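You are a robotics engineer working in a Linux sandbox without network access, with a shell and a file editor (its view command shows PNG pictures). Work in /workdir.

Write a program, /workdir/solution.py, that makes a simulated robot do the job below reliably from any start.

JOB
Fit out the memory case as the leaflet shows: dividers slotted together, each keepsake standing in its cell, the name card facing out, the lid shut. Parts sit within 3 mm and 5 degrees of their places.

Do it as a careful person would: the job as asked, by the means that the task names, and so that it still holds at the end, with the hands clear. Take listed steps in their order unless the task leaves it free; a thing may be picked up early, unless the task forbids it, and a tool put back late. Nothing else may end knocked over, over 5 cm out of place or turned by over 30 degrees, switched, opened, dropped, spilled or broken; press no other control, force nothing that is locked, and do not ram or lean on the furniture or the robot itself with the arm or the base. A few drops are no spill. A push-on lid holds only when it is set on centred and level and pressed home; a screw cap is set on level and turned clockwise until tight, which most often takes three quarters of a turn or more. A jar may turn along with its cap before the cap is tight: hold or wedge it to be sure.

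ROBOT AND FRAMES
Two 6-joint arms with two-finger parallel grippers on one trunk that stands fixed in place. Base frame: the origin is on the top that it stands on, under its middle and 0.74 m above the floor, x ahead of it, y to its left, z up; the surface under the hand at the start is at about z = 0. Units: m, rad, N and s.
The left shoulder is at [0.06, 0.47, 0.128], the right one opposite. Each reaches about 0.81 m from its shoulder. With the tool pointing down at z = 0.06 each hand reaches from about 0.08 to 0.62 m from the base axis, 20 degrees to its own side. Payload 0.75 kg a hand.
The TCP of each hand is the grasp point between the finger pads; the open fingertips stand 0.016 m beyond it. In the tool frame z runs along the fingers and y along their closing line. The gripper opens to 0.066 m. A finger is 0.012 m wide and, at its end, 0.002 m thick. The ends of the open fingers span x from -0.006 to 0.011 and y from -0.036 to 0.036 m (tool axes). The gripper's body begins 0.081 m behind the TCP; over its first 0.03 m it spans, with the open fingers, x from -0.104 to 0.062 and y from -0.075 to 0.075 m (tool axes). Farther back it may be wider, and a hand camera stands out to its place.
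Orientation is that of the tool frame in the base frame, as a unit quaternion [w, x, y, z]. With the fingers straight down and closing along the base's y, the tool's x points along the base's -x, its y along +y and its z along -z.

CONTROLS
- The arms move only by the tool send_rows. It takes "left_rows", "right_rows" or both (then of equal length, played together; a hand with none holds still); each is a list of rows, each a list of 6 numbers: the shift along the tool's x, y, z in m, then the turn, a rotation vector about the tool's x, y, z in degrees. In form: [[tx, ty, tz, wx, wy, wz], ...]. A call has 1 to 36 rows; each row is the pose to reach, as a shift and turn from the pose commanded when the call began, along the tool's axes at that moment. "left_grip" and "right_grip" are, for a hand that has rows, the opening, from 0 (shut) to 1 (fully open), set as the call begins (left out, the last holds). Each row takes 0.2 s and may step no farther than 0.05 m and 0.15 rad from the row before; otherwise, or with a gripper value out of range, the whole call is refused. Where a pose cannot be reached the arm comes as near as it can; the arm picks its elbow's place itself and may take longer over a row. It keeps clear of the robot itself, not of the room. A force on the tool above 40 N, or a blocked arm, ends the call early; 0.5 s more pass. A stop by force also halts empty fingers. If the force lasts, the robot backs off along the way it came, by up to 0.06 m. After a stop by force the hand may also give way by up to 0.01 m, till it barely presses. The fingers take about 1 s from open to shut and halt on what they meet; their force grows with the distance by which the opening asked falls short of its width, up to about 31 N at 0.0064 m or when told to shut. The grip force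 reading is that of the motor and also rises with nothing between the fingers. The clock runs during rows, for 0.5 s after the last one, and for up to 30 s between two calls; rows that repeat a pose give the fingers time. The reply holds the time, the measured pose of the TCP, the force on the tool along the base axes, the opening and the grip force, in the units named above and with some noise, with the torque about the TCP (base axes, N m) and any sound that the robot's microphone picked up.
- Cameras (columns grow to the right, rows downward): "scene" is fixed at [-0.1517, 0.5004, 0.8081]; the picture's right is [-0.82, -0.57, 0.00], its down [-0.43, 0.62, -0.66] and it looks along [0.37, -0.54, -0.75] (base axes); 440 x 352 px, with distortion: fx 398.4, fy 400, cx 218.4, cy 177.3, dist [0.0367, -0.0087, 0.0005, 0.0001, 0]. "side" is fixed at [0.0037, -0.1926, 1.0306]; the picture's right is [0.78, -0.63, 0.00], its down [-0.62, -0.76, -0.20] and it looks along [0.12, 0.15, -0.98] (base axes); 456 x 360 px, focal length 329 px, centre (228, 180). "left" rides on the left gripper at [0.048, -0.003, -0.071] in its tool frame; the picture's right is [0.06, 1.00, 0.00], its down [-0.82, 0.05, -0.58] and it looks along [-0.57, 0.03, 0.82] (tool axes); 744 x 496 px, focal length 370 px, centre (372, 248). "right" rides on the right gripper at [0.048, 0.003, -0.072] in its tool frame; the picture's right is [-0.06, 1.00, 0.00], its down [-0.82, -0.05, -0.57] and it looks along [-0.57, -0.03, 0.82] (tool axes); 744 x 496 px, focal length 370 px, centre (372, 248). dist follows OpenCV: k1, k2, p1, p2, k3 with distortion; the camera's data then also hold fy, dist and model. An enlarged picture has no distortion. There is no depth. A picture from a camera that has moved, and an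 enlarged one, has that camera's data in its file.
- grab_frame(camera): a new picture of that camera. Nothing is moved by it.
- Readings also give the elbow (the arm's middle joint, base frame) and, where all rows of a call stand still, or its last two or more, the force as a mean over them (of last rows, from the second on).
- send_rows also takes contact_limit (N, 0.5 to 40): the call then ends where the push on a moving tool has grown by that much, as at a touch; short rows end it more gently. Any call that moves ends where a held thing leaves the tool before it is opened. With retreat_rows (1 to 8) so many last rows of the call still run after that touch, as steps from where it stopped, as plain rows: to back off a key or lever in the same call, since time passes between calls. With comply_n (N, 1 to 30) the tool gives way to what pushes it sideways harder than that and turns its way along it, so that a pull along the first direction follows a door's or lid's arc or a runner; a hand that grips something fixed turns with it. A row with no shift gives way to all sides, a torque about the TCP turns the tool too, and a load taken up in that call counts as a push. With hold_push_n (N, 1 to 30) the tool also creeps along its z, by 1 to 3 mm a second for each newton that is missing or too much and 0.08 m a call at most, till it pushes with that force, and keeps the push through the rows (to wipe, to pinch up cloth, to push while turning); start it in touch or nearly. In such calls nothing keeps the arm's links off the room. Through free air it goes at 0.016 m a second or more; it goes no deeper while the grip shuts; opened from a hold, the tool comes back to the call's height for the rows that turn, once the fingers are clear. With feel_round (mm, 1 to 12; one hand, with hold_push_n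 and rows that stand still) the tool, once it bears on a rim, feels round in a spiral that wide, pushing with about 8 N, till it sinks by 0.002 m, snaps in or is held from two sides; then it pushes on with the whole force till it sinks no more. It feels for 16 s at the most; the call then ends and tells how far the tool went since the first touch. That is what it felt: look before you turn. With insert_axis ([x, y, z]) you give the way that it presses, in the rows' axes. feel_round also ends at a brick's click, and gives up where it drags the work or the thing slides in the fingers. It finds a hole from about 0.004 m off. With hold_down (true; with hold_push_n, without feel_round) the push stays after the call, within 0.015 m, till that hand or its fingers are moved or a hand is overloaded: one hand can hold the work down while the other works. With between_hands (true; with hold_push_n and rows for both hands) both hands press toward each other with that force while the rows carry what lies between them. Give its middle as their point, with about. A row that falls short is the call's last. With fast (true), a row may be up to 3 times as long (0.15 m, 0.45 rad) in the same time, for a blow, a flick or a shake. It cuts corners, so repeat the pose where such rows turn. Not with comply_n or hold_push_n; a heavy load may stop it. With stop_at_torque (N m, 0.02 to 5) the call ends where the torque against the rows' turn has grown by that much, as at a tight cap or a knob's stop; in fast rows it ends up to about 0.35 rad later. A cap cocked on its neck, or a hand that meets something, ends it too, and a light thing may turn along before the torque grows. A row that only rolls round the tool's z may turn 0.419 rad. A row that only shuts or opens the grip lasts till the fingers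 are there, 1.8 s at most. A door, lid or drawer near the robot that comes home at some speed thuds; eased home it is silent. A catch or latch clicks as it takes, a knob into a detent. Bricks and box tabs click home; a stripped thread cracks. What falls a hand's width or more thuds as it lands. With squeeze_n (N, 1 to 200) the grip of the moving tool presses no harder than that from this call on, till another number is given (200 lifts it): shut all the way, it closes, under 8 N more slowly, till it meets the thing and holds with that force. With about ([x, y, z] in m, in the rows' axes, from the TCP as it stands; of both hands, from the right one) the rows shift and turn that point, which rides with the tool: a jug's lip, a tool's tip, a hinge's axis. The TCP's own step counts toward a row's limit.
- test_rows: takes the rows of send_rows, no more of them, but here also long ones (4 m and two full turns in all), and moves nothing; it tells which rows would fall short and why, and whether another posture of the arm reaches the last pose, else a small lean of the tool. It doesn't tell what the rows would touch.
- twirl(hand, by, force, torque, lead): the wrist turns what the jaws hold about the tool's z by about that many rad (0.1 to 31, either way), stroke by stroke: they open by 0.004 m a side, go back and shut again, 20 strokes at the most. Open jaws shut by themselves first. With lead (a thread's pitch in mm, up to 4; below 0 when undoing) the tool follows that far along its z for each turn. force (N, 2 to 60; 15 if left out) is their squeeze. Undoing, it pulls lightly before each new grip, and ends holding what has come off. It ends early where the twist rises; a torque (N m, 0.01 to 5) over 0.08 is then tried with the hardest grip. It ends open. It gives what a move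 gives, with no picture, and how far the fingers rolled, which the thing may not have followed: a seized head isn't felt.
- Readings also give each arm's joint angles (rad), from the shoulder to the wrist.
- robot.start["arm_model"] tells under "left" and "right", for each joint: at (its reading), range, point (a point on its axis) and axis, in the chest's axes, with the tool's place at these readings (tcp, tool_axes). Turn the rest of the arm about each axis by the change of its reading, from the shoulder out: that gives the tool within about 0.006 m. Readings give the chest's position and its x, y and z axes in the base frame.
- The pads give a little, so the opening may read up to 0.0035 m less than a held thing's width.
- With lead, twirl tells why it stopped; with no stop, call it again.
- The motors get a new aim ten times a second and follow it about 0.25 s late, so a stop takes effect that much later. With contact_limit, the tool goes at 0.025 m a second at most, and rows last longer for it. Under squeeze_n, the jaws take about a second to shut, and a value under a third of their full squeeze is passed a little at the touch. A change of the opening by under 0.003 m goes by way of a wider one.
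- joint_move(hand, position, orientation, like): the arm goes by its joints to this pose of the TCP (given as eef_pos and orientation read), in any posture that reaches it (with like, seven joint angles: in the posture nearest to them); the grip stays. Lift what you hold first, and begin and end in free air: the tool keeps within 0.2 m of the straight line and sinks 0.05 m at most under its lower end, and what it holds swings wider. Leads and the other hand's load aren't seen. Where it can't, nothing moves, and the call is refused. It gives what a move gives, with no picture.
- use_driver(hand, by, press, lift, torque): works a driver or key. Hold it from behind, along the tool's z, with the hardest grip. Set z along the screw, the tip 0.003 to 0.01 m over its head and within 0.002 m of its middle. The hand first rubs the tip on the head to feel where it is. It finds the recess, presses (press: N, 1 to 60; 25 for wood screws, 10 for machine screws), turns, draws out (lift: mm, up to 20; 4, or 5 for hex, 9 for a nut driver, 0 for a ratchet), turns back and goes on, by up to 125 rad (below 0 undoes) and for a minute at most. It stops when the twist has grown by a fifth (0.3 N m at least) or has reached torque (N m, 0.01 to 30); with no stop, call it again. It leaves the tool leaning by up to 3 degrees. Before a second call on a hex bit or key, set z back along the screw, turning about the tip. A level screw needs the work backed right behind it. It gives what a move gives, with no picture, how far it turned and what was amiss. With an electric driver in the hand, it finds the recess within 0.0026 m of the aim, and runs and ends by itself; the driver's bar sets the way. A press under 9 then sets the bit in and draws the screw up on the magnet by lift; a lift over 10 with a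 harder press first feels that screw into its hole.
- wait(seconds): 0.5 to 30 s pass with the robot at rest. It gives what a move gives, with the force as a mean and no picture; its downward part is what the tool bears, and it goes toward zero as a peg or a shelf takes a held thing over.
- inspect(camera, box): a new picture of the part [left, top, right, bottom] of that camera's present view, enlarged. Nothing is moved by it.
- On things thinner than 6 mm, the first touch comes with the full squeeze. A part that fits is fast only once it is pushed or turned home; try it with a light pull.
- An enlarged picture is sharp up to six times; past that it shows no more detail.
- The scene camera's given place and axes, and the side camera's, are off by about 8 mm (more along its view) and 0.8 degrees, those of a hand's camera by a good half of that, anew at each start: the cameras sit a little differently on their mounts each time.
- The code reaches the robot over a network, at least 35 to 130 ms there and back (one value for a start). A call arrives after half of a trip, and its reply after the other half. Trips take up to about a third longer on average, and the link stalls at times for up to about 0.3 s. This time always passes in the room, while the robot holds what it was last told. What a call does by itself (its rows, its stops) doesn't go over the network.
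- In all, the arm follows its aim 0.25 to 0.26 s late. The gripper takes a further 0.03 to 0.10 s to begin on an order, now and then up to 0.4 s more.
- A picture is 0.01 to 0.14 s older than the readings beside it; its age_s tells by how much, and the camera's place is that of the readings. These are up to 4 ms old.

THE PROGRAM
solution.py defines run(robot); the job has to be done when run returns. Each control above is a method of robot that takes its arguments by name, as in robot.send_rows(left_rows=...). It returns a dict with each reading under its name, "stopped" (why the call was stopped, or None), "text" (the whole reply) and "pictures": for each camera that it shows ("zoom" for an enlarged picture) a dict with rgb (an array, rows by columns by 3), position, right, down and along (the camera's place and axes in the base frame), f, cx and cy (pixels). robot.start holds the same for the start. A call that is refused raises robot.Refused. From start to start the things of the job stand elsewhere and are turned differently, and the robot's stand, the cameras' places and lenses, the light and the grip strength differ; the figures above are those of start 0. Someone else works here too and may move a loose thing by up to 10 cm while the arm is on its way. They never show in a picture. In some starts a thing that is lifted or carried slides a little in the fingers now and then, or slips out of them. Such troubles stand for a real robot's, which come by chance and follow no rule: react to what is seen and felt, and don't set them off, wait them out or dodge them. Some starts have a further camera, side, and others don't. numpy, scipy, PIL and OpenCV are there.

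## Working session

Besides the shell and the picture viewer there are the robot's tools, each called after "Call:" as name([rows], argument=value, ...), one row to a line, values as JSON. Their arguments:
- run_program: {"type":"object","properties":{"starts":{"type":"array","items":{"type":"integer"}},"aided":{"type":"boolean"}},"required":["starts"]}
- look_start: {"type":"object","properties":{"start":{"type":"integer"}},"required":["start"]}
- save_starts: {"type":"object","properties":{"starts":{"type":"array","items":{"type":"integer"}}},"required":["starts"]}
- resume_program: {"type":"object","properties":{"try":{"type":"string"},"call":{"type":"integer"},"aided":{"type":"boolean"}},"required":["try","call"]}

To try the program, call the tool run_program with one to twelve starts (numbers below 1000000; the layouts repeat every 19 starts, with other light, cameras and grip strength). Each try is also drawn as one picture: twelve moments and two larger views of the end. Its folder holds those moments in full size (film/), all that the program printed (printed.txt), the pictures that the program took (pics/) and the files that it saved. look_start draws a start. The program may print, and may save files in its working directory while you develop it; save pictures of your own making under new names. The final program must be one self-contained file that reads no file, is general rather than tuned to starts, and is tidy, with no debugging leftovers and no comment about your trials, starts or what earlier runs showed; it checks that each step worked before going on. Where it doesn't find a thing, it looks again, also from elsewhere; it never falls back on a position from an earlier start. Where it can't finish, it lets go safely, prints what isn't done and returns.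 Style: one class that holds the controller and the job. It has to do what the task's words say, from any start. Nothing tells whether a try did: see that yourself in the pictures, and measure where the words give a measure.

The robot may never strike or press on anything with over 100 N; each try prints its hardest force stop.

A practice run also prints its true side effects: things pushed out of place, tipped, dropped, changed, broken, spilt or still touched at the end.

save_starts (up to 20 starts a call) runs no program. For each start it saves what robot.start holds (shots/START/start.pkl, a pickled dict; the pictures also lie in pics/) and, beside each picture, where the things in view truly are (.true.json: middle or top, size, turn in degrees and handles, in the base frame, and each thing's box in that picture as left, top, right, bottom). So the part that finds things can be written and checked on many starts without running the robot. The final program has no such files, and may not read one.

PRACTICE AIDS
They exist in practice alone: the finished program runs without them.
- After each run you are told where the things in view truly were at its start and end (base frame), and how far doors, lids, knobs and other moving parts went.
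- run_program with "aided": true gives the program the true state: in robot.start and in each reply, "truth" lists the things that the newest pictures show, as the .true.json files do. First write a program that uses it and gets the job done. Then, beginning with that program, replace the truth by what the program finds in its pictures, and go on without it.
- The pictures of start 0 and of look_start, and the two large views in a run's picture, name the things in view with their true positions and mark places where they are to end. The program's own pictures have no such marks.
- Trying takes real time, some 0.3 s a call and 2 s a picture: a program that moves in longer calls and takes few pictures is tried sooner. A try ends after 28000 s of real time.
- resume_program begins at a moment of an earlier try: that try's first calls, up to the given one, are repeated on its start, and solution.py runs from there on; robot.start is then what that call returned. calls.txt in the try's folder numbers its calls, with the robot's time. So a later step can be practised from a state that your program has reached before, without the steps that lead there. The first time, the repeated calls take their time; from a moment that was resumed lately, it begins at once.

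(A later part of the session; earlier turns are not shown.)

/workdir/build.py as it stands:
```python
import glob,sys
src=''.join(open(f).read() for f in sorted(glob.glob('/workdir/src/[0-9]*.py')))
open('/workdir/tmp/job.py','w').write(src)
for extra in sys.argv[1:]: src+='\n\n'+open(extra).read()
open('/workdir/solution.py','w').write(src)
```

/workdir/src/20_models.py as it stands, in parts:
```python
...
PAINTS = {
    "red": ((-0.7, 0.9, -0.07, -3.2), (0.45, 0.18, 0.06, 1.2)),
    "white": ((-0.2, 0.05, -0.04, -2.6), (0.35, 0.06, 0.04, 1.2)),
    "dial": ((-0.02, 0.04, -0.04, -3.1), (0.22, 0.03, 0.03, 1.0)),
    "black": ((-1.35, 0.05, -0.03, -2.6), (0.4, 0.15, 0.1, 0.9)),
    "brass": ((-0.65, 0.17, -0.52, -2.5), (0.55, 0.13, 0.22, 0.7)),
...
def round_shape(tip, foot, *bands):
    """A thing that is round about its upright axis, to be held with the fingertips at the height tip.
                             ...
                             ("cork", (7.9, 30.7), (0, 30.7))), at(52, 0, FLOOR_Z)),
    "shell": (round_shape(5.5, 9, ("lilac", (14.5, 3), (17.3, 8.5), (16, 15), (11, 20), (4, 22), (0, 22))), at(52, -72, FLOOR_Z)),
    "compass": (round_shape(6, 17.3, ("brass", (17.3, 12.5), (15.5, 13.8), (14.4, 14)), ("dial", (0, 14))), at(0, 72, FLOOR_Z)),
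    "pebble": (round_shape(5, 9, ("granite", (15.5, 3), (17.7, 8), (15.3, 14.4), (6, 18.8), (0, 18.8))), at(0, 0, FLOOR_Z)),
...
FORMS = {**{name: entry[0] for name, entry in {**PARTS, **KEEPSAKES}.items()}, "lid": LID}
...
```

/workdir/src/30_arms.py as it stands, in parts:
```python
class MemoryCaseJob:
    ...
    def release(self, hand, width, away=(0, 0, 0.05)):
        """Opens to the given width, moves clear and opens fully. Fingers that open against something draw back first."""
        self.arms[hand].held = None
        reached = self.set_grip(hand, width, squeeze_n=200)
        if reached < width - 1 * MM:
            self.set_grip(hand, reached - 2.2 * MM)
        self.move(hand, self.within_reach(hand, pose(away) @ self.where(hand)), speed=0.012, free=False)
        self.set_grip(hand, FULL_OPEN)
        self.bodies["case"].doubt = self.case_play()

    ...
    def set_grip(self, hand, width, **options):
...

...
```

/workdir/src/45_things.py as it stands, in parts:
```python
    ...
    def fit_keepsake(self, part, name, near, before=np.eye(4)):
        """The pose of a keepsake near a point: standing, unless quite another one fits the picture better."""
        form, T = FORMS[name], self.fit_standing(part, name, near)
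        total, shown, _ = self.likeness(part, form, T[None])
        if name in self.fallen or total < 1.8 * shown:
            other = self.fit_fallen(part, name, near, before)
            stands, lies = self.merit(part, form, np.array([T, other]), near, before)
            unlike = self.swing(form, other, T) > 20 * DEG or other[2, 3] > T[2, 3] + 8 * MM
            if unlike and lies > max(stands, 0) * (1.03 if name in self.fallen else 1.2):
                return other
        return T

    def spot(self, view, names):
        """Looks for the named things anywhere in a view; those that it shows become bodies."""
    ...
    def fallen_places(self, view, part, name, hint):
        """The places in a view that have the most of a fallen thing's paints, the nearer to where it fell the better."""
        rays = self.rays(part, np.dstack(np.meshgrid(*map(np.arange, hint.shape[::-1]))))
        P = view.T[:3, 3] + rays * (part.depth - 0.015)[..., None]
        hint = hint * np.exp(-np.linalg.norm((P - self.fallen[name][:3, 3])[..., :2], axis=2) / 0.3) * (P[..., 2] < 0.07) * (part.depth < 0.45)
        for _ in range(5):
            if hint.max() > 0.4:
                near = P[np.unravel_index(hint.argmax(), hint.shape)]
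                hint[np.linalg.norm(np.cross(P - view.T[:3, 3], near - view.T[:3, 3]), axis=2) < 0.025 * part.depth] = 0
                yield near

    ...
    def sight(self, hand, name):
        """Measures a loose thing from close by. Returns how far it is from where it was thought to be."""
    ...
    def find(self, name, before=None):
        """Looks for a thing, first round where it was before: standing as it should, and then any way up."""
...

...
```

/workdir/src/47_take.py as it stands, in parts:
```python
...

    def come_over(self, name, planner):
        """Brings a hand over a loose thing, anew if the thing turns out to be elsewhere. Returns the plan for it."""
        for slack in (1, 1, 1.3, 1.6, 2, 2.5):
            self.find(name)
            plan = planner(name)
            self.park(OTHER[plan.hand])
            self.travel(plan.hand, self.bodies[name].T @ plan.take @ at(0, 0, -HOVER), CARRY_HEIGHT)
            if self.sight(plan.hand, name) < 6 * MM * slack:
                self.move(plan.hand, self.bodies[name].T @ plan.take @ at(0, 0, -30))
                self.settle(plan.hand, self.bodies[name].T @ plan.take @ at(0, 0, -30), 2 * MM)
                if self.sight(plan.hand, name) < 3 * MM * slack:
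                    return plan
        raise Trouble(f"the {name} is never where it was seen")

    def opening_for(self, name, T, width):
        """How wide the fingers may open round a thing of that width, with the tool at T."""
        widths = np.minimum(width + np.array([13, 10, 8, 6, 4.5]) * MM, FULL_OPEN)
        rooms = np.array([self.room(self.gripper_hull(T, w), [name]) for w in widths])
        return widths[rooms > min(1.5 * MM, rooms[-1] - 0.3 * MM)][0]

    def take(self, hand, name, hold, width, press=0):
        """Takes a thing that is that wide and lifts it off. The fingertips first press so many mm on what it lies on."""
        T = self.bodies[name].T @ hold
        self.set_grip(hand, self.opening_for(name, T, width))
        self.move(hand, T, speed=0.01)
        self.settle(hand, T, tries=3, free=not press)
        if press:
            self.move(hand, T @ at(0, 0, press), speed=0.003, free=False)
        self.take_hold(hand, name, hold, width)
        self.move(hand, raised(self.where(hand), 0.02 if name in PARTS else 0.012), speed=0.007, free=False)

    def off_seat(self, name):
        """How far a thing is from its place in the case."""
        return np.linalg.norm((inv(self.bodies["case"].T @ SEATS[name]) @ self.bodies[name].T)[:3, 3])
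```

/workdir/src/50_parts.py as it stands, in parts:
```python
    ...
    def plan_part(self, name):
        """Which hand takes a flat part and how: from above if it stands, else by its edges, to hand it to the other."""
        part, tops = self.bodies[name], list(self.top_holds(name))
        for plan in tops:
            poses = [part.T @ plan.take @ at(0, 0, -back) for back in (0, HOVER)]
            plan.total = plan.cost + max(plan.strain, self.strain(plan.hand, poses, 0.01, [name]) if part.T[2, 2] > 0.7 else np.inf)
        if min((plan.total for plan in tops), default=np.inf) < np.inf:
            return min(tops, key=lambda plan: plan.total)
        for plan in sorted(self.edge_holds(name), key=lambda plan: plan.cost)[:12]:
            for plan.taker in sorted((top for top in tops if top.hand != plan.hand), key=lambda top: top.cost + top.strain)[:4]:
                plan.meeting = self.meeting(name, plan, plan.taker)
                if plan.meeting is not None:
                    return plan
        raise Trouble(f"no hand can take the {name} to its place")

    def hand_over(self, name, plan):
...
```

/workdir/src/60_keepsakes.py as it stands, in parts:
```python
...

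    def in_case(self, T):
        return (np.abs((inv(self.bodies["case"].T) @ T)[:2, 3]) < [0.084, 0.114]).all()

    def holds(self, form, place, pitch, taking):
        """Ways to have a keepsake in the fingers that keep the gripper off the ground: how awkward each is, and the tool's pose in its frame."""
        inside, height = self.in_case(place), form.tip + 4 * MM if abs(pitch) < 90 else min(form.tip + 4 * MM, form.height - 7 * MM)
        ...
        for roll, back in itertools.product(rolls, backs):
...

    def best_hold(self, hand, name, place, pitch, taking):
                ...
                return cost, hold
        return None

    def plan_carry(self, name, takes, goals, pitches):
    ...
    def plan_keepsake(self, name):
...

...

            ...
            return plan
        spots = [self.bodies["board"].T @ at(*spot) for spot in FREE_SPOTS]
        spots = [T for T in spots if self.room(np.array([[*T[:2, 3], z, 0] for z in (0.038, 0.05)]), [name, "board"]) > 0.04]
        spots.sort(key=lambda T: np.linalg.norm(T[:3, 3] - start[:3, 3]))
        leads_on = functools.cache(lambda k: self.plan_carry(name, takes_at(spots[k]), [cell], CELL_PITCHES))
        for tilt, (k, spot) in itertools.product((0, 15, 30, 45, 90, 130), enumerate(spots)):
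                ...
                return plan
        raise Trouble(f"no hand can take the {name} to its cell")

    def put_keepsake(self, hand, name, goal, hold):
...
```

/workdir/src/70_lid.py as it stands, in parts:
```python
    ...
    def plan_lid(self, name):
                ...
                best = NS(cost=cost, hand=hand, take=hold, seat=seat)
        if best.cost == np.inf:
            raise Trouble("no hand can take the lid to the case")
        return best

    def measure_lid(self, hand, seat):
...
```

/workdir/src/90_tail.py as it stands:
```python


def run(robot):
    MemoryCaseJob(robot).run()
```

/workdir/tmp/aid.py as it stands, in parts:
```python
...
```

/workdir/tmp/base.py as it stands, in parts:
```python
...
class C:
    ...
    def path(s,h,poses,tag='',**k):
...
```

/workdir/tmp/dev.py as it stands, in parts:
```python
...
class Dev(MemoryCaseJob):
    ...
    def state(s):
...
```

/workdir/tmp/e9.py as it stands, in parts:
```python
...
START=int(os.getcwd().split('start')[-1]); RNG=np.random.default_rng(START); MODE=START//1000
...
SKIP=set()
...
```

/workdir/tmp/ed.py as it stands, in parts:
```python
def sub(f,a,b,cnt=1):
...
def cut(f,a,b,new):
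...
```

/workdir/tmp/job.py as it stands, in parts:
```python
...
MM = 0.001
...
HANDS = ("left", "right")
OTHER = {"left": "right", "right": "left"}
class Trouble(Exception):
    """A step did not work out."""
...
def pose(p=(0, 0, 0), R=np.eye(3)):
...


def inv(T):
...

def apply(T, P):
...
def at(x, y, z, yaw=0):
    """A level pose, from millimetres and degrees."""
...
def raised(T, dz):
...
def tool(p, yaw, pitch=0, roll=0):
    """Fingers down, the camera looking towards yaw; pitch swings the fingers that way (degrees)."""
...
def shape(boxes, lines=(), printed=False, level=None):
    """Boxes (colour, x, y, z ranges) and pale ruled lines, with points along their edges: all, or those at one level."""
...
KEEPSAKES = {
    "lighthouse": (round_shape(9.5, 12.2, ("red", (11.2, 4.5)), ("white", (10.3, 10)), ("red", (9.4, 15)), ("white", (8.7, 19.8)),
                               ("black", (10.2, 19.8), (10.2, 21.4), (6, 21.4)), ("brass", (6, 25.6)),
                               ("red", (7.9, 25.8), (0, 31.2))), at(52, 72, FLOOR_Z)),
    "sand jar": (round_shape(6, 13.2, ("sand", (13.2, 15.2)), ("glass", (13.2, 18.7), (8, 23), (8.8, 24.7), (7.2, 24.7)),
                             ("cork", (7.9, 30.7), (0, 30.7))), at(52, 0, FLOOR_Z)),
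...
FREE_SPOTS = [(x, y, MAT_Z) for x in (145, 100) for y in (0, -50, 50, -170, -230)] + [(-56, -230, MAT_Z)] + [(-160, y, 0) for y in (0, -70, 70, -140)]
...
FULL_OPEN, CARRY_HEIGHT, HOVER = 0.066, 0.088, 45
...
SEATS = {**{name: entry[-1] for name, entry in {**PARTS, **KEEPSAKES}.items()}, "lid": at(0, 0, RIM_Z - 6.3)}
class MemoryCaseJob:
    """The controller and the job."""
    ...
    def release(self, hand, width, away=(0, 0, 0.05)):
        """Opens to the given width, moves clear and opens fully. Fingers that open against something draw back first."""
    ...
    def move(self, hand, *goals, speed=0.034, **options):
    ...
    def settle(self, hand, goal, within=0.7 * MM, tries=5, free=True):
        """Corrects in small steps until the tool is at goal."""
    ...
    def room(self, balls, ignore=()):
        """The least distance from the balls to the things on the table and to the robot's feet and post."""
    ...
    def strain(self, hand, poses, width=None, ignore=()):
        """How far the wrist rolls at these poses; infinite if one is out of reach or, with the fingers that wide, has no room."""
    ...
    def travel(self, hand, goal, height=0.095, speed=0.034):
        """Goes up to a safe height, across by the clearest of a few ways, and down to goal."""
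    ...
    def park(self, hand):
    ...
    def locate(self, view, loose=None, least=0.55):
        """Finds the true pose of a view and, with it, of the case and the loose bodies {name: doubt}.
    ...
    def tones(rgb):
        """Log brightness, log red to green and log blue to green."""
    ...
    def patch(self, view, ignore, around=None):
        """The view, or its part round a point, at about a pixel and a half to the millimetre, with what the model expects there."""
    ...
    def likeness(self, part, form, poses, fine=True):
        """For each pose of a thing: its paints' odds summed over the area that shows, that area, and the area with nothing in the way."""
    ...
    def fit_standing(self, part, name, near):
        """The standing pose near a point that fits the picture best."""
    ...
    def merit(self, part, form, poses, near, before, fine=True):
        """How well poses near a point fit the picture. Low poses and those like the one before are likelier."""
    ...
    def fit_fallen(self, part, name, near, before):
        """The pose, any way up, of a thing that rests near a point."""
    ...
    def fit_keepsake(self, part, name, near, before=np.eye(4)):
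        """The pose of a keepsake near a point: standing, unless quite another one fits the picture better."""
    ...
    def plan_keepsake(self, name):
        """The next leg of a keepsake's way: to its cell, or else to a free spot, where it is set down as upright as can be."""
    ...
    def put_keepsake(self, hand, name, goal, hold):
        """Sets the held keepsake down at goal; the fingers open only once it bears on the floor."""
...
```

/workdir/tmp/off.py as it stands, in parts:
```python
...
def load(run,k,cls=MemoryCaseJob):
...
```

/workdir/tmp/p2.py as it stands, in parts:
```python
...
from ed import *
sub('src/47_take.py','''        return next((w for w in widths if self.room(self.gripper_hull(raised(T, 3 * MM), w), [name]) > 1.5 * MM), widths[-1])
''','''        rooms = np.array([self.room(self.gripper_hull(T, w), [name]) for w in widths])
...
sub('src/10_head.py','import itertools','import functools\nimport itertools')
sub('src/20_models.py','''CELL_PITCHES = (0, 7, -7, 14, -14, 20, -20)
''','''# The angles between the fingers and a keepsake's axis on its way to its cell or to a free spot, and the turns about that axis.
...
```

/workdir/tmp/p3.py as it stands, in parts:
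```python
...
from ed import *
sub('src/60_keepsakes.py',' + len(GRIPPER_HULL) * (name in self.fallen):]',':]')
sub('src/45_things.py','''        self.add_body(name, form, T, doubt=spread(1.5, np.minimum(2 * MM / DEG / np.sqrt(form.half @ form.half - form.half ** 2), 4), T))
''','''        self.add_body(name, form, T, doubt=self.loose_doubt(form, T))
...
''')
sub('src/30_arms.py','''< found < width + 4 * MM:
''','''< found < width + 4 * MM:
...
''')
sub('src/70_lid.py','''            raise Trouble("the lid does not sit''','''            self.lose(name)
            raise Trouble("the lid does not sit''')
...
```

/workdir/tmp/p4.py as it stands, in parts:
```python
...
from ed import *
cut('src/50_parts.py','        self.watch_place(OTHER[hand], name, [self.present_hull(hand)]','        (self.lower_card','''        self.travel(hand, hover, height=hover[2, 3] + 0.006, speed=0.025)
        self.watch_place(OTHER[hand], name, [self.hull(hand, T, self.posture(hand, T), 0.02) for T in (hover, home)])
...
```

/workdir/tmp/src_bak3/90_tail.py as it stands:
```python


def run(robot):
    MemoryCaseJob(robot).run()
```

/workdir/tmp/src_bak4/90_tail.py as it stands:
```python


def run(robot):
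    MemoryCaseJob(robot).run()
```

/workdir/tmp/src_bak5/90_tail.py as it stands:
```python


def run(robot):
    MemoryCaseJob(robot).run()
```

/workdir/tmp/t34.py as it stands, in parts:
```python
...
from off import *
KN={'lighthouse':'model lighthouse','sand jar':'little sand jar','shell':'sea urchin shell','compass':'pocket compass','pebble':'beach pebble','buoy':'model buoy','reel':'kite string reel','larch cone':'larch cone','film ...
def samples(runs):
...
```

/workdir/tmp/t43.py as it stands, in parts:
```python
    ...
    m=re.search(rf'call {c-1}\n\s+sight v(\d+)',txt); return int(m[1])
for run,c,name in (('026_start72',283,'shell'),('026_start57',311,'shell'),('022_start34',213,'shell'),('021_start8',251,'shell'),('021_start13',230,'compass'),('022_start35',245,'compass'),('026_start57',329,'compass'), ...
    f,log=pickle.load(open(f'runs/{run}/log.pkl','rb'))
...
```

```bash
cd /workdir && cat tmp/ed.py; cp -r src tmp/src_bak6; python3 - <<'E'
import sys; sys.path.insert(0,'tmp')
from ed import *
sub('src/30_arms.py','''        self.arms[hand].held = None
        reached = self.set_grip(hand, width, squeeze_n=200)
        if reached < width - 1 * MM:
            self.set_grip(hand, reached - 2.2 * MM)
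''','''        self.arms[hand].held, loose = None, self.now[hand + "_opening"] + 2.5 * MM
        reached = self.set_grip(hand, width, squeeze_n=200)
        if reached < width - 1 * MM:
            self.set_grip(hand, max(reached - 2.2 * MM, loose))
''')
sub('src/30_arms.py','Fingers that open against something draw back first."""','Fingers that open against something ease off first."""')
sub('src/20_models.py','round_shape(5.5, 9, ("lilac"','round_shape(8, 9, ("lilac"')
sub('src/20_models.py','round_shape(6, 17.3,','round_shape(7, 17.3,')
E
cat > tmp/t45.py <<'E'
import sys; sys.path.insert(0,'tmp')
from off import *
j,v=load('026_start72',77); name='shell'; form=FORMS[name]
j.locate(v) if 0 else None
before=j.bodies[name].T; middle=apply(before,form.middle)
print(j.st['truth']['sea urchin shell'])
v.located=j.locate(v); print(v.located)
part=j.patch(v,[name],middle)
T=j.fit_standing(part,name,middle); print(j.likeness(part,form,T[None]),j.merit(part,form,T[None],middle,before))
for i in range(4):
    o=j.fit_fallen(part,name,middle,before); print(j.likeness(part,form,o[None]),j.merit(part,form,o[None],middle,before),(apply(inv(j.bodies['case'].T)@o,form.middle)*1000).round(1),o[:3,2])
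k=list(PAINTS).index('lilac')
cv2.imwrite('tmp/m.png',cv2.resize(np.hstack([np.clip(part.odds[k]*40+128,0,255),np.clip(part.tones[...,0]*100+200,0,255),np.clip(part.tones[...,1]*400+128,0,255),np.clip(part.tones[...,2]*400+128,0,255)]).astype(np.uint8),None,fx=2,fy=2))
E
python3 build.py; export OMP_NUM_THREADS=1 OPENBLAS_NUM_THREADS=1; python3 tmp/t45.py
```

```text
def sub(f,a,b,cnt=1):
    f='/workdir/'+f; s=open(f).read(); assert a in s,(f,a); open(f,'w').write(s.replace(a,b,cnt))
def cut(f,a,b,new):
    "replace from a up to (not including) b; b None = end"
    f='/workdir/'+f; s=open(f).read(); i=s.index(a); k=len(s) if b is None else s.index(b,i+1); open(f,'w').write(s[:i]+new+s[k:])
{'name': 'sea urchin shell', 'centre': [0.317, -0.062, 0.027], 'size': [0.035, 0.035, 0.022], 'yaw': -33.0, 'tilt': 108, 'foot_top_z': [0.001, 0.053]}
True
(array([553.918]), array([808.792]), array([808.792])) [512.213]
(array([-325.324]), array([541.484]), array([541.484])) [-315.814] [ 53.9 -63.8  28.2] [ 0.979  0.201 -0.017]
(array([-220.121]), array([538.619]), array([538.619])) [-215.761] [ 57.  -62.5  28.3] [-0.977  0.096  0.193]
(array([-258.514]), array([551.375]), array([551.375])) [-249.292] [ 51.6 -63.1  28.2] [-0.991 -0.118 -0.063]
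(array([-229.208]), array([533.348]), array([533.348])) [-221.697] [ 54.1 -63.1  28.1] [ 0.992  0.072 -0.1  ]
```

View /workdir/tmp/m.png

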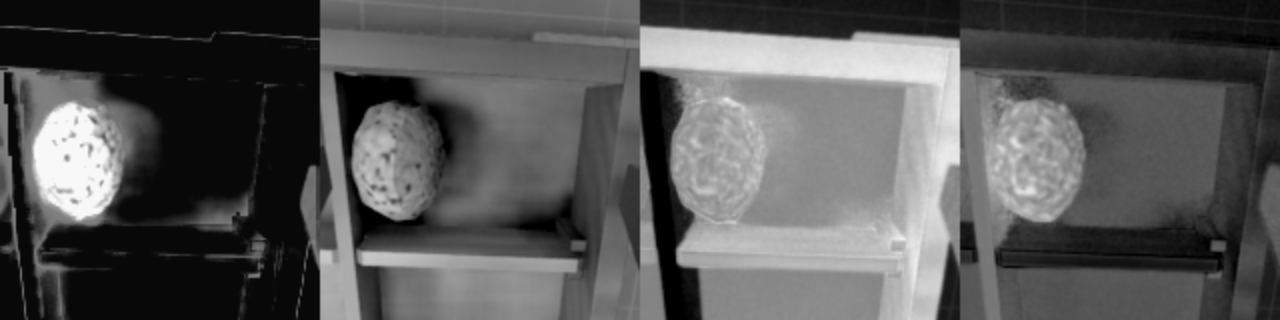

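```bash
cd /workdir && python3 - <<'E'
import sys; sys.path.insert(0,'tmp')
from ed import *
sub('src/45_things.py','''            other = self.fit_fallen(part, name, near, before)
''','''            other = self.fit_fallen(part, name, apply(T, form.middle), before)
''')
cut('src/47_take.py','    def come_over','    def opening_for','''    def come_over(self, name, planner):
        """Brings a hand over a loose thing, anew if the thing turns out to be elsewhere. Returns the plan for it.

        A thing for which there is no plan is dragged to where it has more room.
        """
        for slack in (1, 1, 1.3, 1.6, 2, 2.5):
            self.find(name)
            plan = planner(name)
            way = plan or self.plan_drag(name)
            self.park(OTHER[way.hand])
            self.travel(way.hand, self.bodies[name].T @ way.take @ at(0, 0, -HOVER), CARRY_HEIGHT)
            if self.sight(way.hand, name) < 6 * MM * slack:
                self.move(way.hand, self.bodies[name].T @ way.take @ at(0, 0, -30))
                self.settle(way.hand, self.bodies[name].T @ way.take @ at(0, 0, -30), 2 * MM)
                if self.sight(way.hand, name) < 3 * MM * slack:
                    if plan:
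                        return plan
                    self.drag(way.hand, name, way.take, way.shift)
        raise Trouble(f"the {name} cannot be taken")

    def in_case(self, T):
        return (np.abs((inv(self.bodies["case"].T) @ T)[:2, 3]) < [0.084, 0.114]).all()

    def free_spots(self, name):
        """The free spots, the nearest to a thing first."""
        spots = [self.bodies["board"].T @ at(*spot) for spot in FREE_SPOTS]
        spots = [T for T in spots if self.room(np.array([[*T[:2, 3], z, 0] for z in (0.038, 0.05)]), [name, "board"]) > 0.04]
        return sorted(spots, key=lambda T: np.linalg.norm(T[:3, 3] - self.bodies[name].T[:3, 3]))

    def plan_drag(self, name):
        """How shut fingertips can draw a thing towards the middle of the cell that it is in, or else towards a free spot."""
        body, best = self.bodies[name], NS(cost=np.inf)
        P, middle = apply(body.T, body.shape.fine.points), apply(body.T, body.shape.middle)
        top = np.r_[middle[:2], P[np.linalg.norm(P[:, :2] - middle[:2], axis=1) < 12 * MM, 2].max()]
        cells = [self.bodies["case"].T @ SEATS[n] for n in KEEPSAKES if name in KEEPSAKES and self.in_case(pose(middle))]
        shift = min(((T[:3, 3] - middle) * [1, 1, 0] for T in cells or self.free_spots(name)), key=np.linalg.norm, default=np.zeros(3))
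        shift *= 0.03 / max(np.linalg.norm(shift), 0.026)
        for hand, pitch, yaw in itertools.product(HANDS, (0, 10, 20), range(0, 360, 30)):
            T = tool(top, yaw, pitch) @ at(-3.5, 0, -16)
            cost = pitch / 5 + max(self.strain(hand, [T, pose(shift) @ T], MM, [name]), self.strain(hand, [T @ at(0, 0, -30)], FULL_OPEN))
            if cost < best.cost:
                best = NS(cost=cost, hand=hand, take=inv(body.T) @ T, shift=shift)
        if best.cost == np.inf:
            raise Trouble(f"no hand can get at the {name}")
        return best

    def drag(self, hand, name, touch, shift):
        body = self.bodies[name]
        T = body.T @ touch
        self.set_grip(hand, 0, squeeze_n=200)
        self.move(hand, raised(T, 4 * MM), speed=0.01)
        self.settle(hand, raised(T, 4 * MM), tries=3)
        self.move(hand, raised(T, -4 * MM), pose(shift) @ raised(T, -4 * MM), speed=0.003, free=False)
        self.release(hand, 0)
        self.fallen[name] = body.T = pose(0.8 * shift) @ body.T
        self.sight(hand, name)

''')
sub('src/47_take.py','''[:3, 3])''','''[:3, 3])''')
cut('src/60_keepsakes.py','    def in_case','    def holds','')
sub('src/60_keepsakes.py','''        spots = [self.bodies["board"].T @ at(*spot) for spot in FREE_SPOTS]
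        spots = [T for T in spots if self.room(np.array([[*T[:2, 3], z, 0] for z in (0.038, 0.05)]), [name, "board"]) > 0.04]
        spots.sort(key=lambda T: np.linalg.norm(T[:3, 3] - start[:3, 3]))
''','''        spots = self.free_spots(name)
''')
sub('src/60_keepsakes.py','''        raise Trouble(f"no hand can take the {name} to its cell")
''','''        return None
''')
sub('src/50_parts.py','''        raise Trouble(f"no hand can take the {name} to its place")
''','''        return None
''')
sub('src/70_lid.py','''        if best.cost == np.inf:
            raise Trouble("no hand can take the lid to the case")
        return best
''','''        return best if best.cost < np.inf else None
''')
E
for f in src/[1-8]*.py; do tail -c 60 $f | od -c | tail -3 | head -2 | cut -c1-80 >/dev/null; python3 - $f <<'E'
import sys
f=sys.argv[1]; s=open(f).read(); print(f,repr(s[:30]),repr(s[-30:]))
E
done; python3 build.py; python3 tmp/t45.py
```

```text
src/10_head.py '"""Fit out the memory case: di' 'R @ np.diag([-1.0, 1, -1]))\n\n\n'
src/20_models.py '# ----------------------------' 'id": at(0, 0, RIM_Z - 6.3)}\n\n\n'
src/30_arms.py 'class MemoryCaseJob:\n    """Th' 'inds no place to watch from")\n'
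src/40_vision.py '    # ------------------------' ') < LID.hi.max(0)[:2]).all()\n\n'
src/45_things.py '    # ------------------------' '0.1\n        return missing()\n\n'
src/47_take.py '\n    # -----------------------' ' self.bodies[name].T)[:3, 3])\n'
src/50_parts.py '    # ------------------------' '} does not sit in its place")\n'
src/60_keepsakes.py '    # ------------------------' 'd in the middle of its cell")\n'
src/70_lid.py '    # ------------------------' 'elf.bodies[name].seat = seat\n\n'
src/80_job.py '\n    # -----------------------' ' are not parked: {trouble}.")\n'
{'name': 'sea urchin shell', 'centre': [0.317, -0.062, 0.027], 'size': [0.035, 0.035, 0.022], 'yaw': -33.0, 'tilt': 108, 'foot_top_z': [0.001, 0.053]}
True
(array([553.918]), array([808.792]), array([808.792])) [512.213]
(array([-325.324]), array([541.484]), array([541.484])) [-315.814] [ 53.9 -63.8  28.2] [ 0.979  0.201 -0.017]
(array([-220.121]), array([538.619]), array([538.619])) [-215.761] [ 57.  -62.5  28.3] [-0.977  0.096  0.193]
(array([-258.514]), array([551.375]), array([551.375])) [-249.292] [ 51.6 -63.1  28.2] [-0.991 -0.118 -0.063]
(array([-229.208]), array([533.348]), array([533.348])) [-221.697] [ 54.1 -63.1  28.1] [ 0.992  0.072 -0.1  ]
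```

```bash
cd /workdir && python3 - <<'E'
import glob
for f in sorted(glob.glob('src/[3-8]*.py')):
    s=open(f).read().strip('\n')+'\n\n'
    if '80_' in f: s+='\n'
    open(f,'w').write(s)
s=open('src/90_tail.py').read().strip('\n')+'\n'; open('src/90_tail.py','w').write(s)
E
python3 build.py; cat > tmp/t45.py <<'E'
import sys; sys.path.insert(0,'tmp')
from off import *
import time
j,v=load('026_start72',77); name='shell'; form=FORMS[name]
before=j.bodies[name].T; middle=apply(before,form.middle)
v.located=j.locate(v)
part=j.patch(v,[name],middle)
for i in range(4):
    o=j.fit_keepsake(part,name,middle,before); print(j.likeness(part,form,o[None]),j.merit(part,form,o[None],middle,before),(apply(inv(j.bodies['case'].T)@o,form.middle)*1000).round(1),o[:3,2])
j.bodies[name].T=o
t=time.time(); print(j.plan_keepsake(name),time.time()-t); t=time.time(); print(j.plan_drag(name),time.time()-t)
import cProfile,pstats
cProfile.run('j.plan_keepsake(name)','tmp/prof'); pstats.Stats('tmp/prof').sort_stats('cumtime').print_stats(8)
E
export OMP_NUM_THREADS=1 OPENBLAS_NUM_THREADS=1; python3 tmp/t45.py
```

```text
(array([1357.078]), array([602.999]), array([602.999])) [1294.753] [ 51.9 -50.   28.3] [ 0.013 -0.97   0.244]
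(array([1345.22]), array([639.995]), array([639.995])) [1283.036] [ 51.4 -50.5  28.1] [-0.018 -0.931  0.365]
(array([1338.064]), array([589.368]), array([589.368])) [1276.718] [ 52.1 -50.2  28.3] [-0.026 -0.978  0.207]
(array([1352.735]), array([595.112]), array([595.112])) [1289.186] [ 51.7 -50.   28.3] [-0.03  -0.974  0.226]
None 15.958221912384033
namespace(cost=np.float64(0.10727369964965089), hand='right', take=array([[ 0.198, -0.11 ,  0.974, -0.032],
       [-0.473, -0.881, -0.003,  0.002],
       [ 0.858, -0.461, -0.226,  0.015],
       [ 0.   ,  0.   ,  0.   ,  1.   ]]), shift=array([ 0.   , -0.025, -0.   ])) 0.9359426498413086
Wed Dec 23 19:24:14 2026    tmp/prof

         6072327 function calls (6071357 primitive calls) in 20.855 seconds

   Ordered by: cumulative time
   List reduced from 209 to 8 due to restriction <8>

   ncalls  tottime  percall  cumtime  percall filename:lineno(function)
        1    0.000    0.000   20.855   20.855 {built-in method builtins.exec}
        1    0.000    0.000   20.855   20.855 <string>:1(<module>)
        1    0.002    0.002   20.855   20.855 /workdir/tmp/job.py:1736(plan_keepsake)
      473    0.088    0.000   20.783    0.044 /workdir/tmp/job.py:1703(best_hold)
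     9240    3.898    0.000   16.858    0.002 /workdir/tmp/job.py:578(room)
       43    0.011    0.000   13.685    0.318 /workdir/tmp/job.py:1723(plan_carry)
      142    0.000    0.000   13.674    0.096 /workdir/tmp/job.py:1741(<lambda>)
   428229    8.059    0.000    8.059    0.000 {method 'reduce' of 'numpy.ufunc' objects}
```

```bash
cd /workdir && cat >> tmp/e9.py <<'E'
if MODE==5:
    LOW={str(n):np.array([RNG.uniform(-5,5),RNG.choice([-1,1])*RNG.uniform(6,14),RNG.uniform(30,45)])*MM for n in (['lighthouse','shell','pebble','reel','film tub'],['sand jar','shell','compass','buoy','larch cone'])[START%2]}
    def _put(j,hand,name,goal,hold):
        if name in LOW and j.in_case(goal):
            T=goal@hold; j.travel(hand,raised(T,CARRY_HEIGHT-T[2,3]),CARRY_HEIGHT); j.move(hand,pose(LOW[name])@T,speed=.01); print('   DROP',name,LOW.pop(name)*1000,'call',j.robot.n)
            j.set_grip(hand,j.now[hand+'_opening']+.009); j.set_grip(hand,0)
        MemoryCaseJob.put_keepsake(j,hand,name,goal,hold)
    Dev.put_keepsake=_put
def planned(f):
    def g(j,name):
        t=time.time(); p=f(j,name)
        if not p:
            print(f'   no plan {time.time()-t:.0f}s v{j.nv}'); j.noplan=getattr(j,'noplan',0)+1; pickle.dump(j.state(),open(f'noplan{j.nv:03d}.pkl','wb'))
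            if j.noplan>5: raise KeyError('no plan')
        elif name in j.fallen: print(f'   plan {time.time()-t:.0f}s',p.hand,'pinch' if getattr(p,'pinch',0) else '','lean',round(np.degrees(np.arccos(-(j.bodies[name].T@p.take)[2,2]))),*(['to',((inv(j.bodies['board'].T)@p.goal)[:3,3]*1000).round(),'tilt',round(np.degrees(np.arccos(min(p.goal[2,2],1))))] if name in KEEPSAKES else []))
        return p
    return g
Dev.plan_keepsake=planned(MemoryCaseJob.plan_keepsake); Dev.plan_part=planned(MemoryCaseJob.plan_part); Dev.plan_lid=planned(MemoryCaseJob.plan_lid)
def _drag(j,hand,name,touch,shift): print('   drag',hand,(shift*1000).round(),'call',j.robot.n); MemoryCaseJob.drag(j,hand,name,touch,shift)
Dev.drag=_drag
if MODE==5: SKIP.update(['name card','lid'])
E
python3 build.py tmp/dev.py tmp/aid.py tmp/e7.py tmp/e9.py
```

```text
(no output)
```

Call:
run_program(starts=[5016,5021], aided=true)

```text
start 5016: the program ran to its end; ended at 383 s after 246 calls; force stops 0; side effects: none; picture: runs/027_start5016/film.png
truly, at the start (base frame, m): long divider middle [0.185, 0.245, 0.021], turned -90.0 degrees; short divider middle [0.185, -0.245, 0.021], turned -90.0 degrees; long divider middle [0.232, 0.245, 0.021], turned -90.0 degrees; short divider middle [0.232, -0.245, 0.021], turned -90.0 degrees; model lighthouse middle [0.137, -0.149, 0.018], turned 13.0 degrees; little sand jar middle [0.265, -0.319, 0.022], turned 72.0 degrees; sea urchin shell middle [0.402, 0.091, 0.017], turned -29.0 degrees; pocket compass middle [0.384, -0.34, 0.013], turned 33.0 degrees; beach pebble middle [0.138, 0.045, 0.012], turned 6.0 degrees; model buoy middle [0.163, -0.35, 0.021], turned 86.0 degrees; kite string reel middle [0.324, -0.279,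 0.019], turned 2.0 degrees; larch cone middle [0.238, -0.383, 0.022], turned -100.0 degrees; green-topped film tub middle [0.064, 0.143, 0.015], turned -105.0 degrees; glazed lid middle [0.358, 0.25, 0.021], turned -90.0 degrees; seaside name card middle [0.285, -0.21, 0.022], turned -90.0 degrees; memory case middle [0.262, -0.015, 0.028], turned -90.0 degrees
truly, at the end (base frame, m): long divider middle [0.239, -0.015, 0.026], turned -90.0 degrees; short divider middle [0.266, -0.05, 0.026], turned -179.0 degrees; long divider middle [0.291, -0.014, 0.026], turned -90.0 degrees; short divider middle [0.265, 0.022, 0.026], turned -179.0 degrees; model lighthouse middle [0.315, 0.056, 0.027], turned -48.0 degrees; little sand jar middle [0.265, -0.319, 0.022], turned 72.0 degrees; sea urchin shell middle [0.402, 0.091, 0.017], turned -29.0 degrees; pocket compass middle [0.384, -0.34, 0.013], turned 33.0 degrees; beach pebble middle [0.138, 0.045, 0.012], turned 6.0 degrees; model buoy middle [0.163, -0.35, 0.021], turned 86.0 degrees; kite string reel middle [0.324, -0.279, 0.019], turned 2.0 degrees; larch cone middle [0.238, -0.383, 0.022], turned -100.0 degrees; green-topped film tub middle [0.064, 0.143, 0.015], turned -105.0 degrees; glazed lid middle [0.358, 0.25, 0.021], turned -90.0 degrees; seaside name card middle [0.285, -0.21, 0.022], turned -90.0 degrees; green project board middle [0.3, -0.01, 0.009], turned -90.0 degrees
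lighthouse', True, 'me [55. 81. 27.] tilt 0 | true [55. 81. 27.] tilt 0 yaw -49.0')] 2s
   plan 14s left  lean 0 to [51. 71. 11.] tilt 0
   sight v72 moved 0.6 off 10.1 me [54. 81. 27.] tilt 0 | true [55. 81. 27.] tilt 0 yaw -49.0 
   sight v73 moved 0.1 off 10.1 me [54. 81. 27.] tilt 0 | true [55. 81. 27.] tilt 0 yaw -49.0 
   grasp left 20.6 of 20.8 14.9 [-0.76 -1.17  1.4  -0.09 -0.09 -0.08] pitch 0 call 224
   put [-1.3 -0.8 -0.1] tilt 1 20.6 [0.6, -1.1, 6.3] call 242
   sight v75 moved 1.2 off 2.9 me [50. 71. 27.] tilt 0 | true [50. 71. 27.] tilt 0 yaw -48.0 
solution.py:2099: RuntimeWarning: invalid value encountered in arccos
  elif name in j.fallen: print(f'   plan {time.time()-t:.0f}s',p.hand,'pinch' if getattr(p,'pinch',0) else '','lean',round(np.degrees(np.arccos(-(j.bodies[name].T@p.take)[2,2]))),*(['to',((inv(j.bodies['board'].T)@p.goal)[:3,3]*1000).round(),'tilt',round(np.degrees(np.arccos(min(p.goal[2,2],1))))] if name in KEEPSAKES else []))
Traceback (most recent call last):
  File "solution.py", line 1966, in run
    try: main(j)
         ~~~~^^^
  File "solution.py", line 2030, in main
    def main(j): j.run()
                 ~~~~~^^
  File "solution.py", line 1894, in run
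    self.do_step(self.to_do()[0])
    ~~~~~~~~~~~~^^^^^^^^^^^^^^^^^
  File "solution.py", line 2078, in _step2
    try: _step(j,name)
         ~~~~~^^^^^^^^
  File "solution.py", line 2028, in _step
    j.stage=name; print(name,'call',j.robot.n,'t',j.now['time']); return MemoryCaseJob.do_step(j,name)
                                                                         ~~~~~~~~~~~~~~~~~~~~~^^^^^^^^
  File "solution.py", line 1881, in do_step
    return step(name)
  File "solution.py", line 1789, in stand_keepsake
    plan = self.come_over(name, self.plan_keepsake)
  File "solution.py", line 1393, in come_over
    plan = planner(name)
  File "solution.py", line 2099, in g
    elif name in j.fallen: print(f'   plan {time.time()-t:.0f}s',p.hand,'pinch' if getattr(p,'pinch',0) else '','lean',round(np.degrees(np.arccos(-(j.bodies[name].T@p.take)[2,2]))),*(['to',((inv(j.bodies['board'].T)@p.goal)[:3,3]*1000).round(),'tilt',round(np.degrees(np.arccos(min(p.goal[2,2],1))))] if name in KEEPSAKES else []))
                                                                                                                       ~~~~~^^^^^^^^^^^^^^^^^^^^^^^^^^^^^^^^^^^^^^^^^^^^^^^^^^^^^^^^
ValueError: cannot convert float NaN to integer

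calls 246 views 75 robot time 382.8 real 659

start 5021: the program ran to its end; ended at 921 s after 528 calls; force stops 0; side effects: none; picture: runs/027_start5021/film.png
truly, at the start (base frame, m): long divider middle [0.185, 0.245, 0.021], turned -90.0 degrees; short divider middle [0.185, -0.245, 0.021], turned -90.0 degrees; long divider middle [0.232, 0.245, 0.021], turned -90.0 degrees; short divider middle [0.232, -0.245, 0.021], turned -90.0 degrees; model lighthouse middle [0.242, -0.366, 0.022], turned 104.0 degrees; little sand jar middle [0.436, -0.074, 0.022], turned -114.0 degrees; sea urchin shell middle [0.322, -0.178, 0.017], turned -22.0 degrees; pocket compass middle [0.037, -0.162, 0.007], turned -136.0 degrees; beach pebble middle [0.396, -0.379, 0.016], turned 9.0 degrees; model buoy middle [0.406, -0.438, 0.015], turned 43.0 degrees; kite string reel middle [0.137, -0.105, 0.016], turned 171.0 degrees; larch cone middle [0.103, -0.171, 0.016], turned 60.0 degrees; green-topped film tub middle [0.284, -0.305, 0.021], turned 168.0 degrees; glazed lid middle [0.358, 0.25, 0.021], turned -90.0 degrees; seaside name card middle [0.285, -0.21, 0.022], turned -90.0 degrees; memory case middle [0.262, -0.015, 0.028], turned -90.0 degrees
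truly, at the end (base frame, m): long divider middle [0.238, -0.014, 0.026], turned -90.0 degrees; short divider middle [0.264, -0.051, 0.026], turned 179.0 degrees; long divider middle [0.29, -0.016, 0.026], turned -90.0 degrees; short divider middle [0.264, 0.021, 0.026], turned 178.0 degrees; model lighthouse middle [0.318, 0.057, 0.027], turned 75.0 degrees; little sand jar middle [0.316, -0.015, 0.027], turned -153.0 degrees; sea urchin shell middle [0.317, -0.086, 0.022], turned -63.0 degrees; pocket compass middle [0.264, 0.056, 0.018], turned 141.0 degrees; beach pebble middle [0.264, -0.015, 0.021], turned -7.0 degrees; model buoy middle [0.263, -0.088, 0.026], turned 45.0 degrees; kite string reel middle [0.213, 0.058, 0.024], turned 98.0 degrees; larch cone middle [0.212, -0.014, 0.027], turned -9.0 degrees; green-topped film tub middle [0.213, -0.087, 0.026], turned 137.0 degrees; glazed lid middle [0.358, 0.25, 0.021], turned -90.0 degrees; seaside name card middle [0.285, -0.21, 0.022], turned -90.0 degrees; pink twine spool middle [0.625, -0.55, 0.025], turned 90.0 degrees
gers.
   spot v114 right  [('buoy', True, 'me [ -2. -66.  26.] tilt 0 | true [ -2. -66.  26.] tilt 0 yaw 45.0')] 2s
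   plan 13s right  lean 0 to [ -1. -71.  11.] tilt 0
   sight v115 moved 0.0 off 5.6 me [ -2. -66.  26.] tilt 0 | true [ -2. -66.  26.] tilt 0 yaw 45.0 
   sight v116 moved 0.1 off 5.6 me [ -2. -66.  26.] tilt 0 | true [ -2. -66.  26.] tilt 0 yaw 45.0 
   grasp right 29.5 of 31.0 15.9 [ 1.18 -0.65  1.18  0.03 -0.08 -0.19] pitch 0 call 426
   put [-0.5 -0.7  0. ] tilt 0 29.5 [-0.2, 0.0, 7.5] call 435
   sight v118 moved 2.1 off 1.0 me [ -1. -73.  26.] tilt 0 | true [ -2. -73.  26.] tilt 0 yaw 45.0 
reel call 439 t 756.3
   sight v119 moved 0.4 off 177.3 ([-0.0, -0.0, -0.1], 'tilt', 14) 
   sight v120 moved 0.1 off 177.1 ([-0.0, -0.2, -0.1], 'tilt', 14) 
   grasp right 25.9 of 30.2 12.6 [-0.06  0.11 -1.04  0.14  0.27 -0.28] pitch 0 call 447
   put [ 0.5 -0.6 -1. ] tilt 0 25.9 [-0.7, -1.0, 4.1] call 459
   sight v122 moved 1.6 off 1.5 ([-0.7, 0.4, 0.0], 'tilt', 0) 
   sight v123 moved 0.1 off 1.5 ([-0.6, 0.4, 0.0], 'tilt', 0) 
   sight v124 moved 0.0 off 1.5 ([-0.6, 0.4, 0.0], 'tilt', 0) 
larch cone call 468 t 814.4
   sight v125 moved 0.5 off 191.3 ([0.2, 0.5, 0.0], 'tilt', 0) 
   sight v126 moved 0.2 off 191.0 ([0.2, 0.2, 0.0], 'tilt', 0) 
   grasp right 28.4 of 30.0 15.7 [ 0.24 -0.21  0.77  0.15 -0.21  0.05] pitch 0 call 476
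   DROP larch cone [ 0.76  9.81 43.76] call 479
Mishap: the larch cone slipped out of the fingers.
   spot v129 right  [('larch cone', True, 'me [-56.  13.  27.] tilt 0 | true [-55.  13.  27.] tilt 0 yaw -10.0')] 2s
   plan 13s right  lean 15 to [-53.   0.  11.] tilt 0
   sight v130 moved 0.4 off 13.2 me [-56.  13.  27.] tilt 0 | true [-55.  13.  27.] tilt 0 yaw -10.0 
   sight v131 moved 0.3 off 12.8 me [-56.  12.  27.] tilt 0 | true [-55.  13.  27.] tilt 0 yaw -10.0 
   grasp right 28.4 of 30.0 16.0 [ 0.86 -0.11  0.35  0.02  0.04  0.14] pitch 15 call 496
   put [-0.1  0.9  2.5] tilt 15 28.4 [-0.1, 0.6, 10.3] call 502
   sight v133 moved 1.0 off 1.1 me [-53.   1.  27.] tilt 0 | true [-53.   1.  27.] tilt 0 yaw -9.0 
film tub call 506 t 886.6
   sight v134 moved 0.8 off 230.0 ([-0.3, 0.2, 0.0], 'tilt', 0) 
   sight v135 moved 0.2 off 230.0 ([-0.1, 0.3, 0.0], 'tilt', 0) 
   grasp right 29.9 of 32.4 12.8 [-0.32  0.34 -0.12  0.09  0.05  0.13] pitch 0 call 516
   put [0.7 0.  0. ] tilt 0 29.9 [1.1, 0.7, 8.8] call 523
   sight v137 moved 0.9 off 1.1 ([0.1, -0.2, 0.0], 'tilt', 0) 
calls 528 views 137 robot time 920.6 real 1429
```

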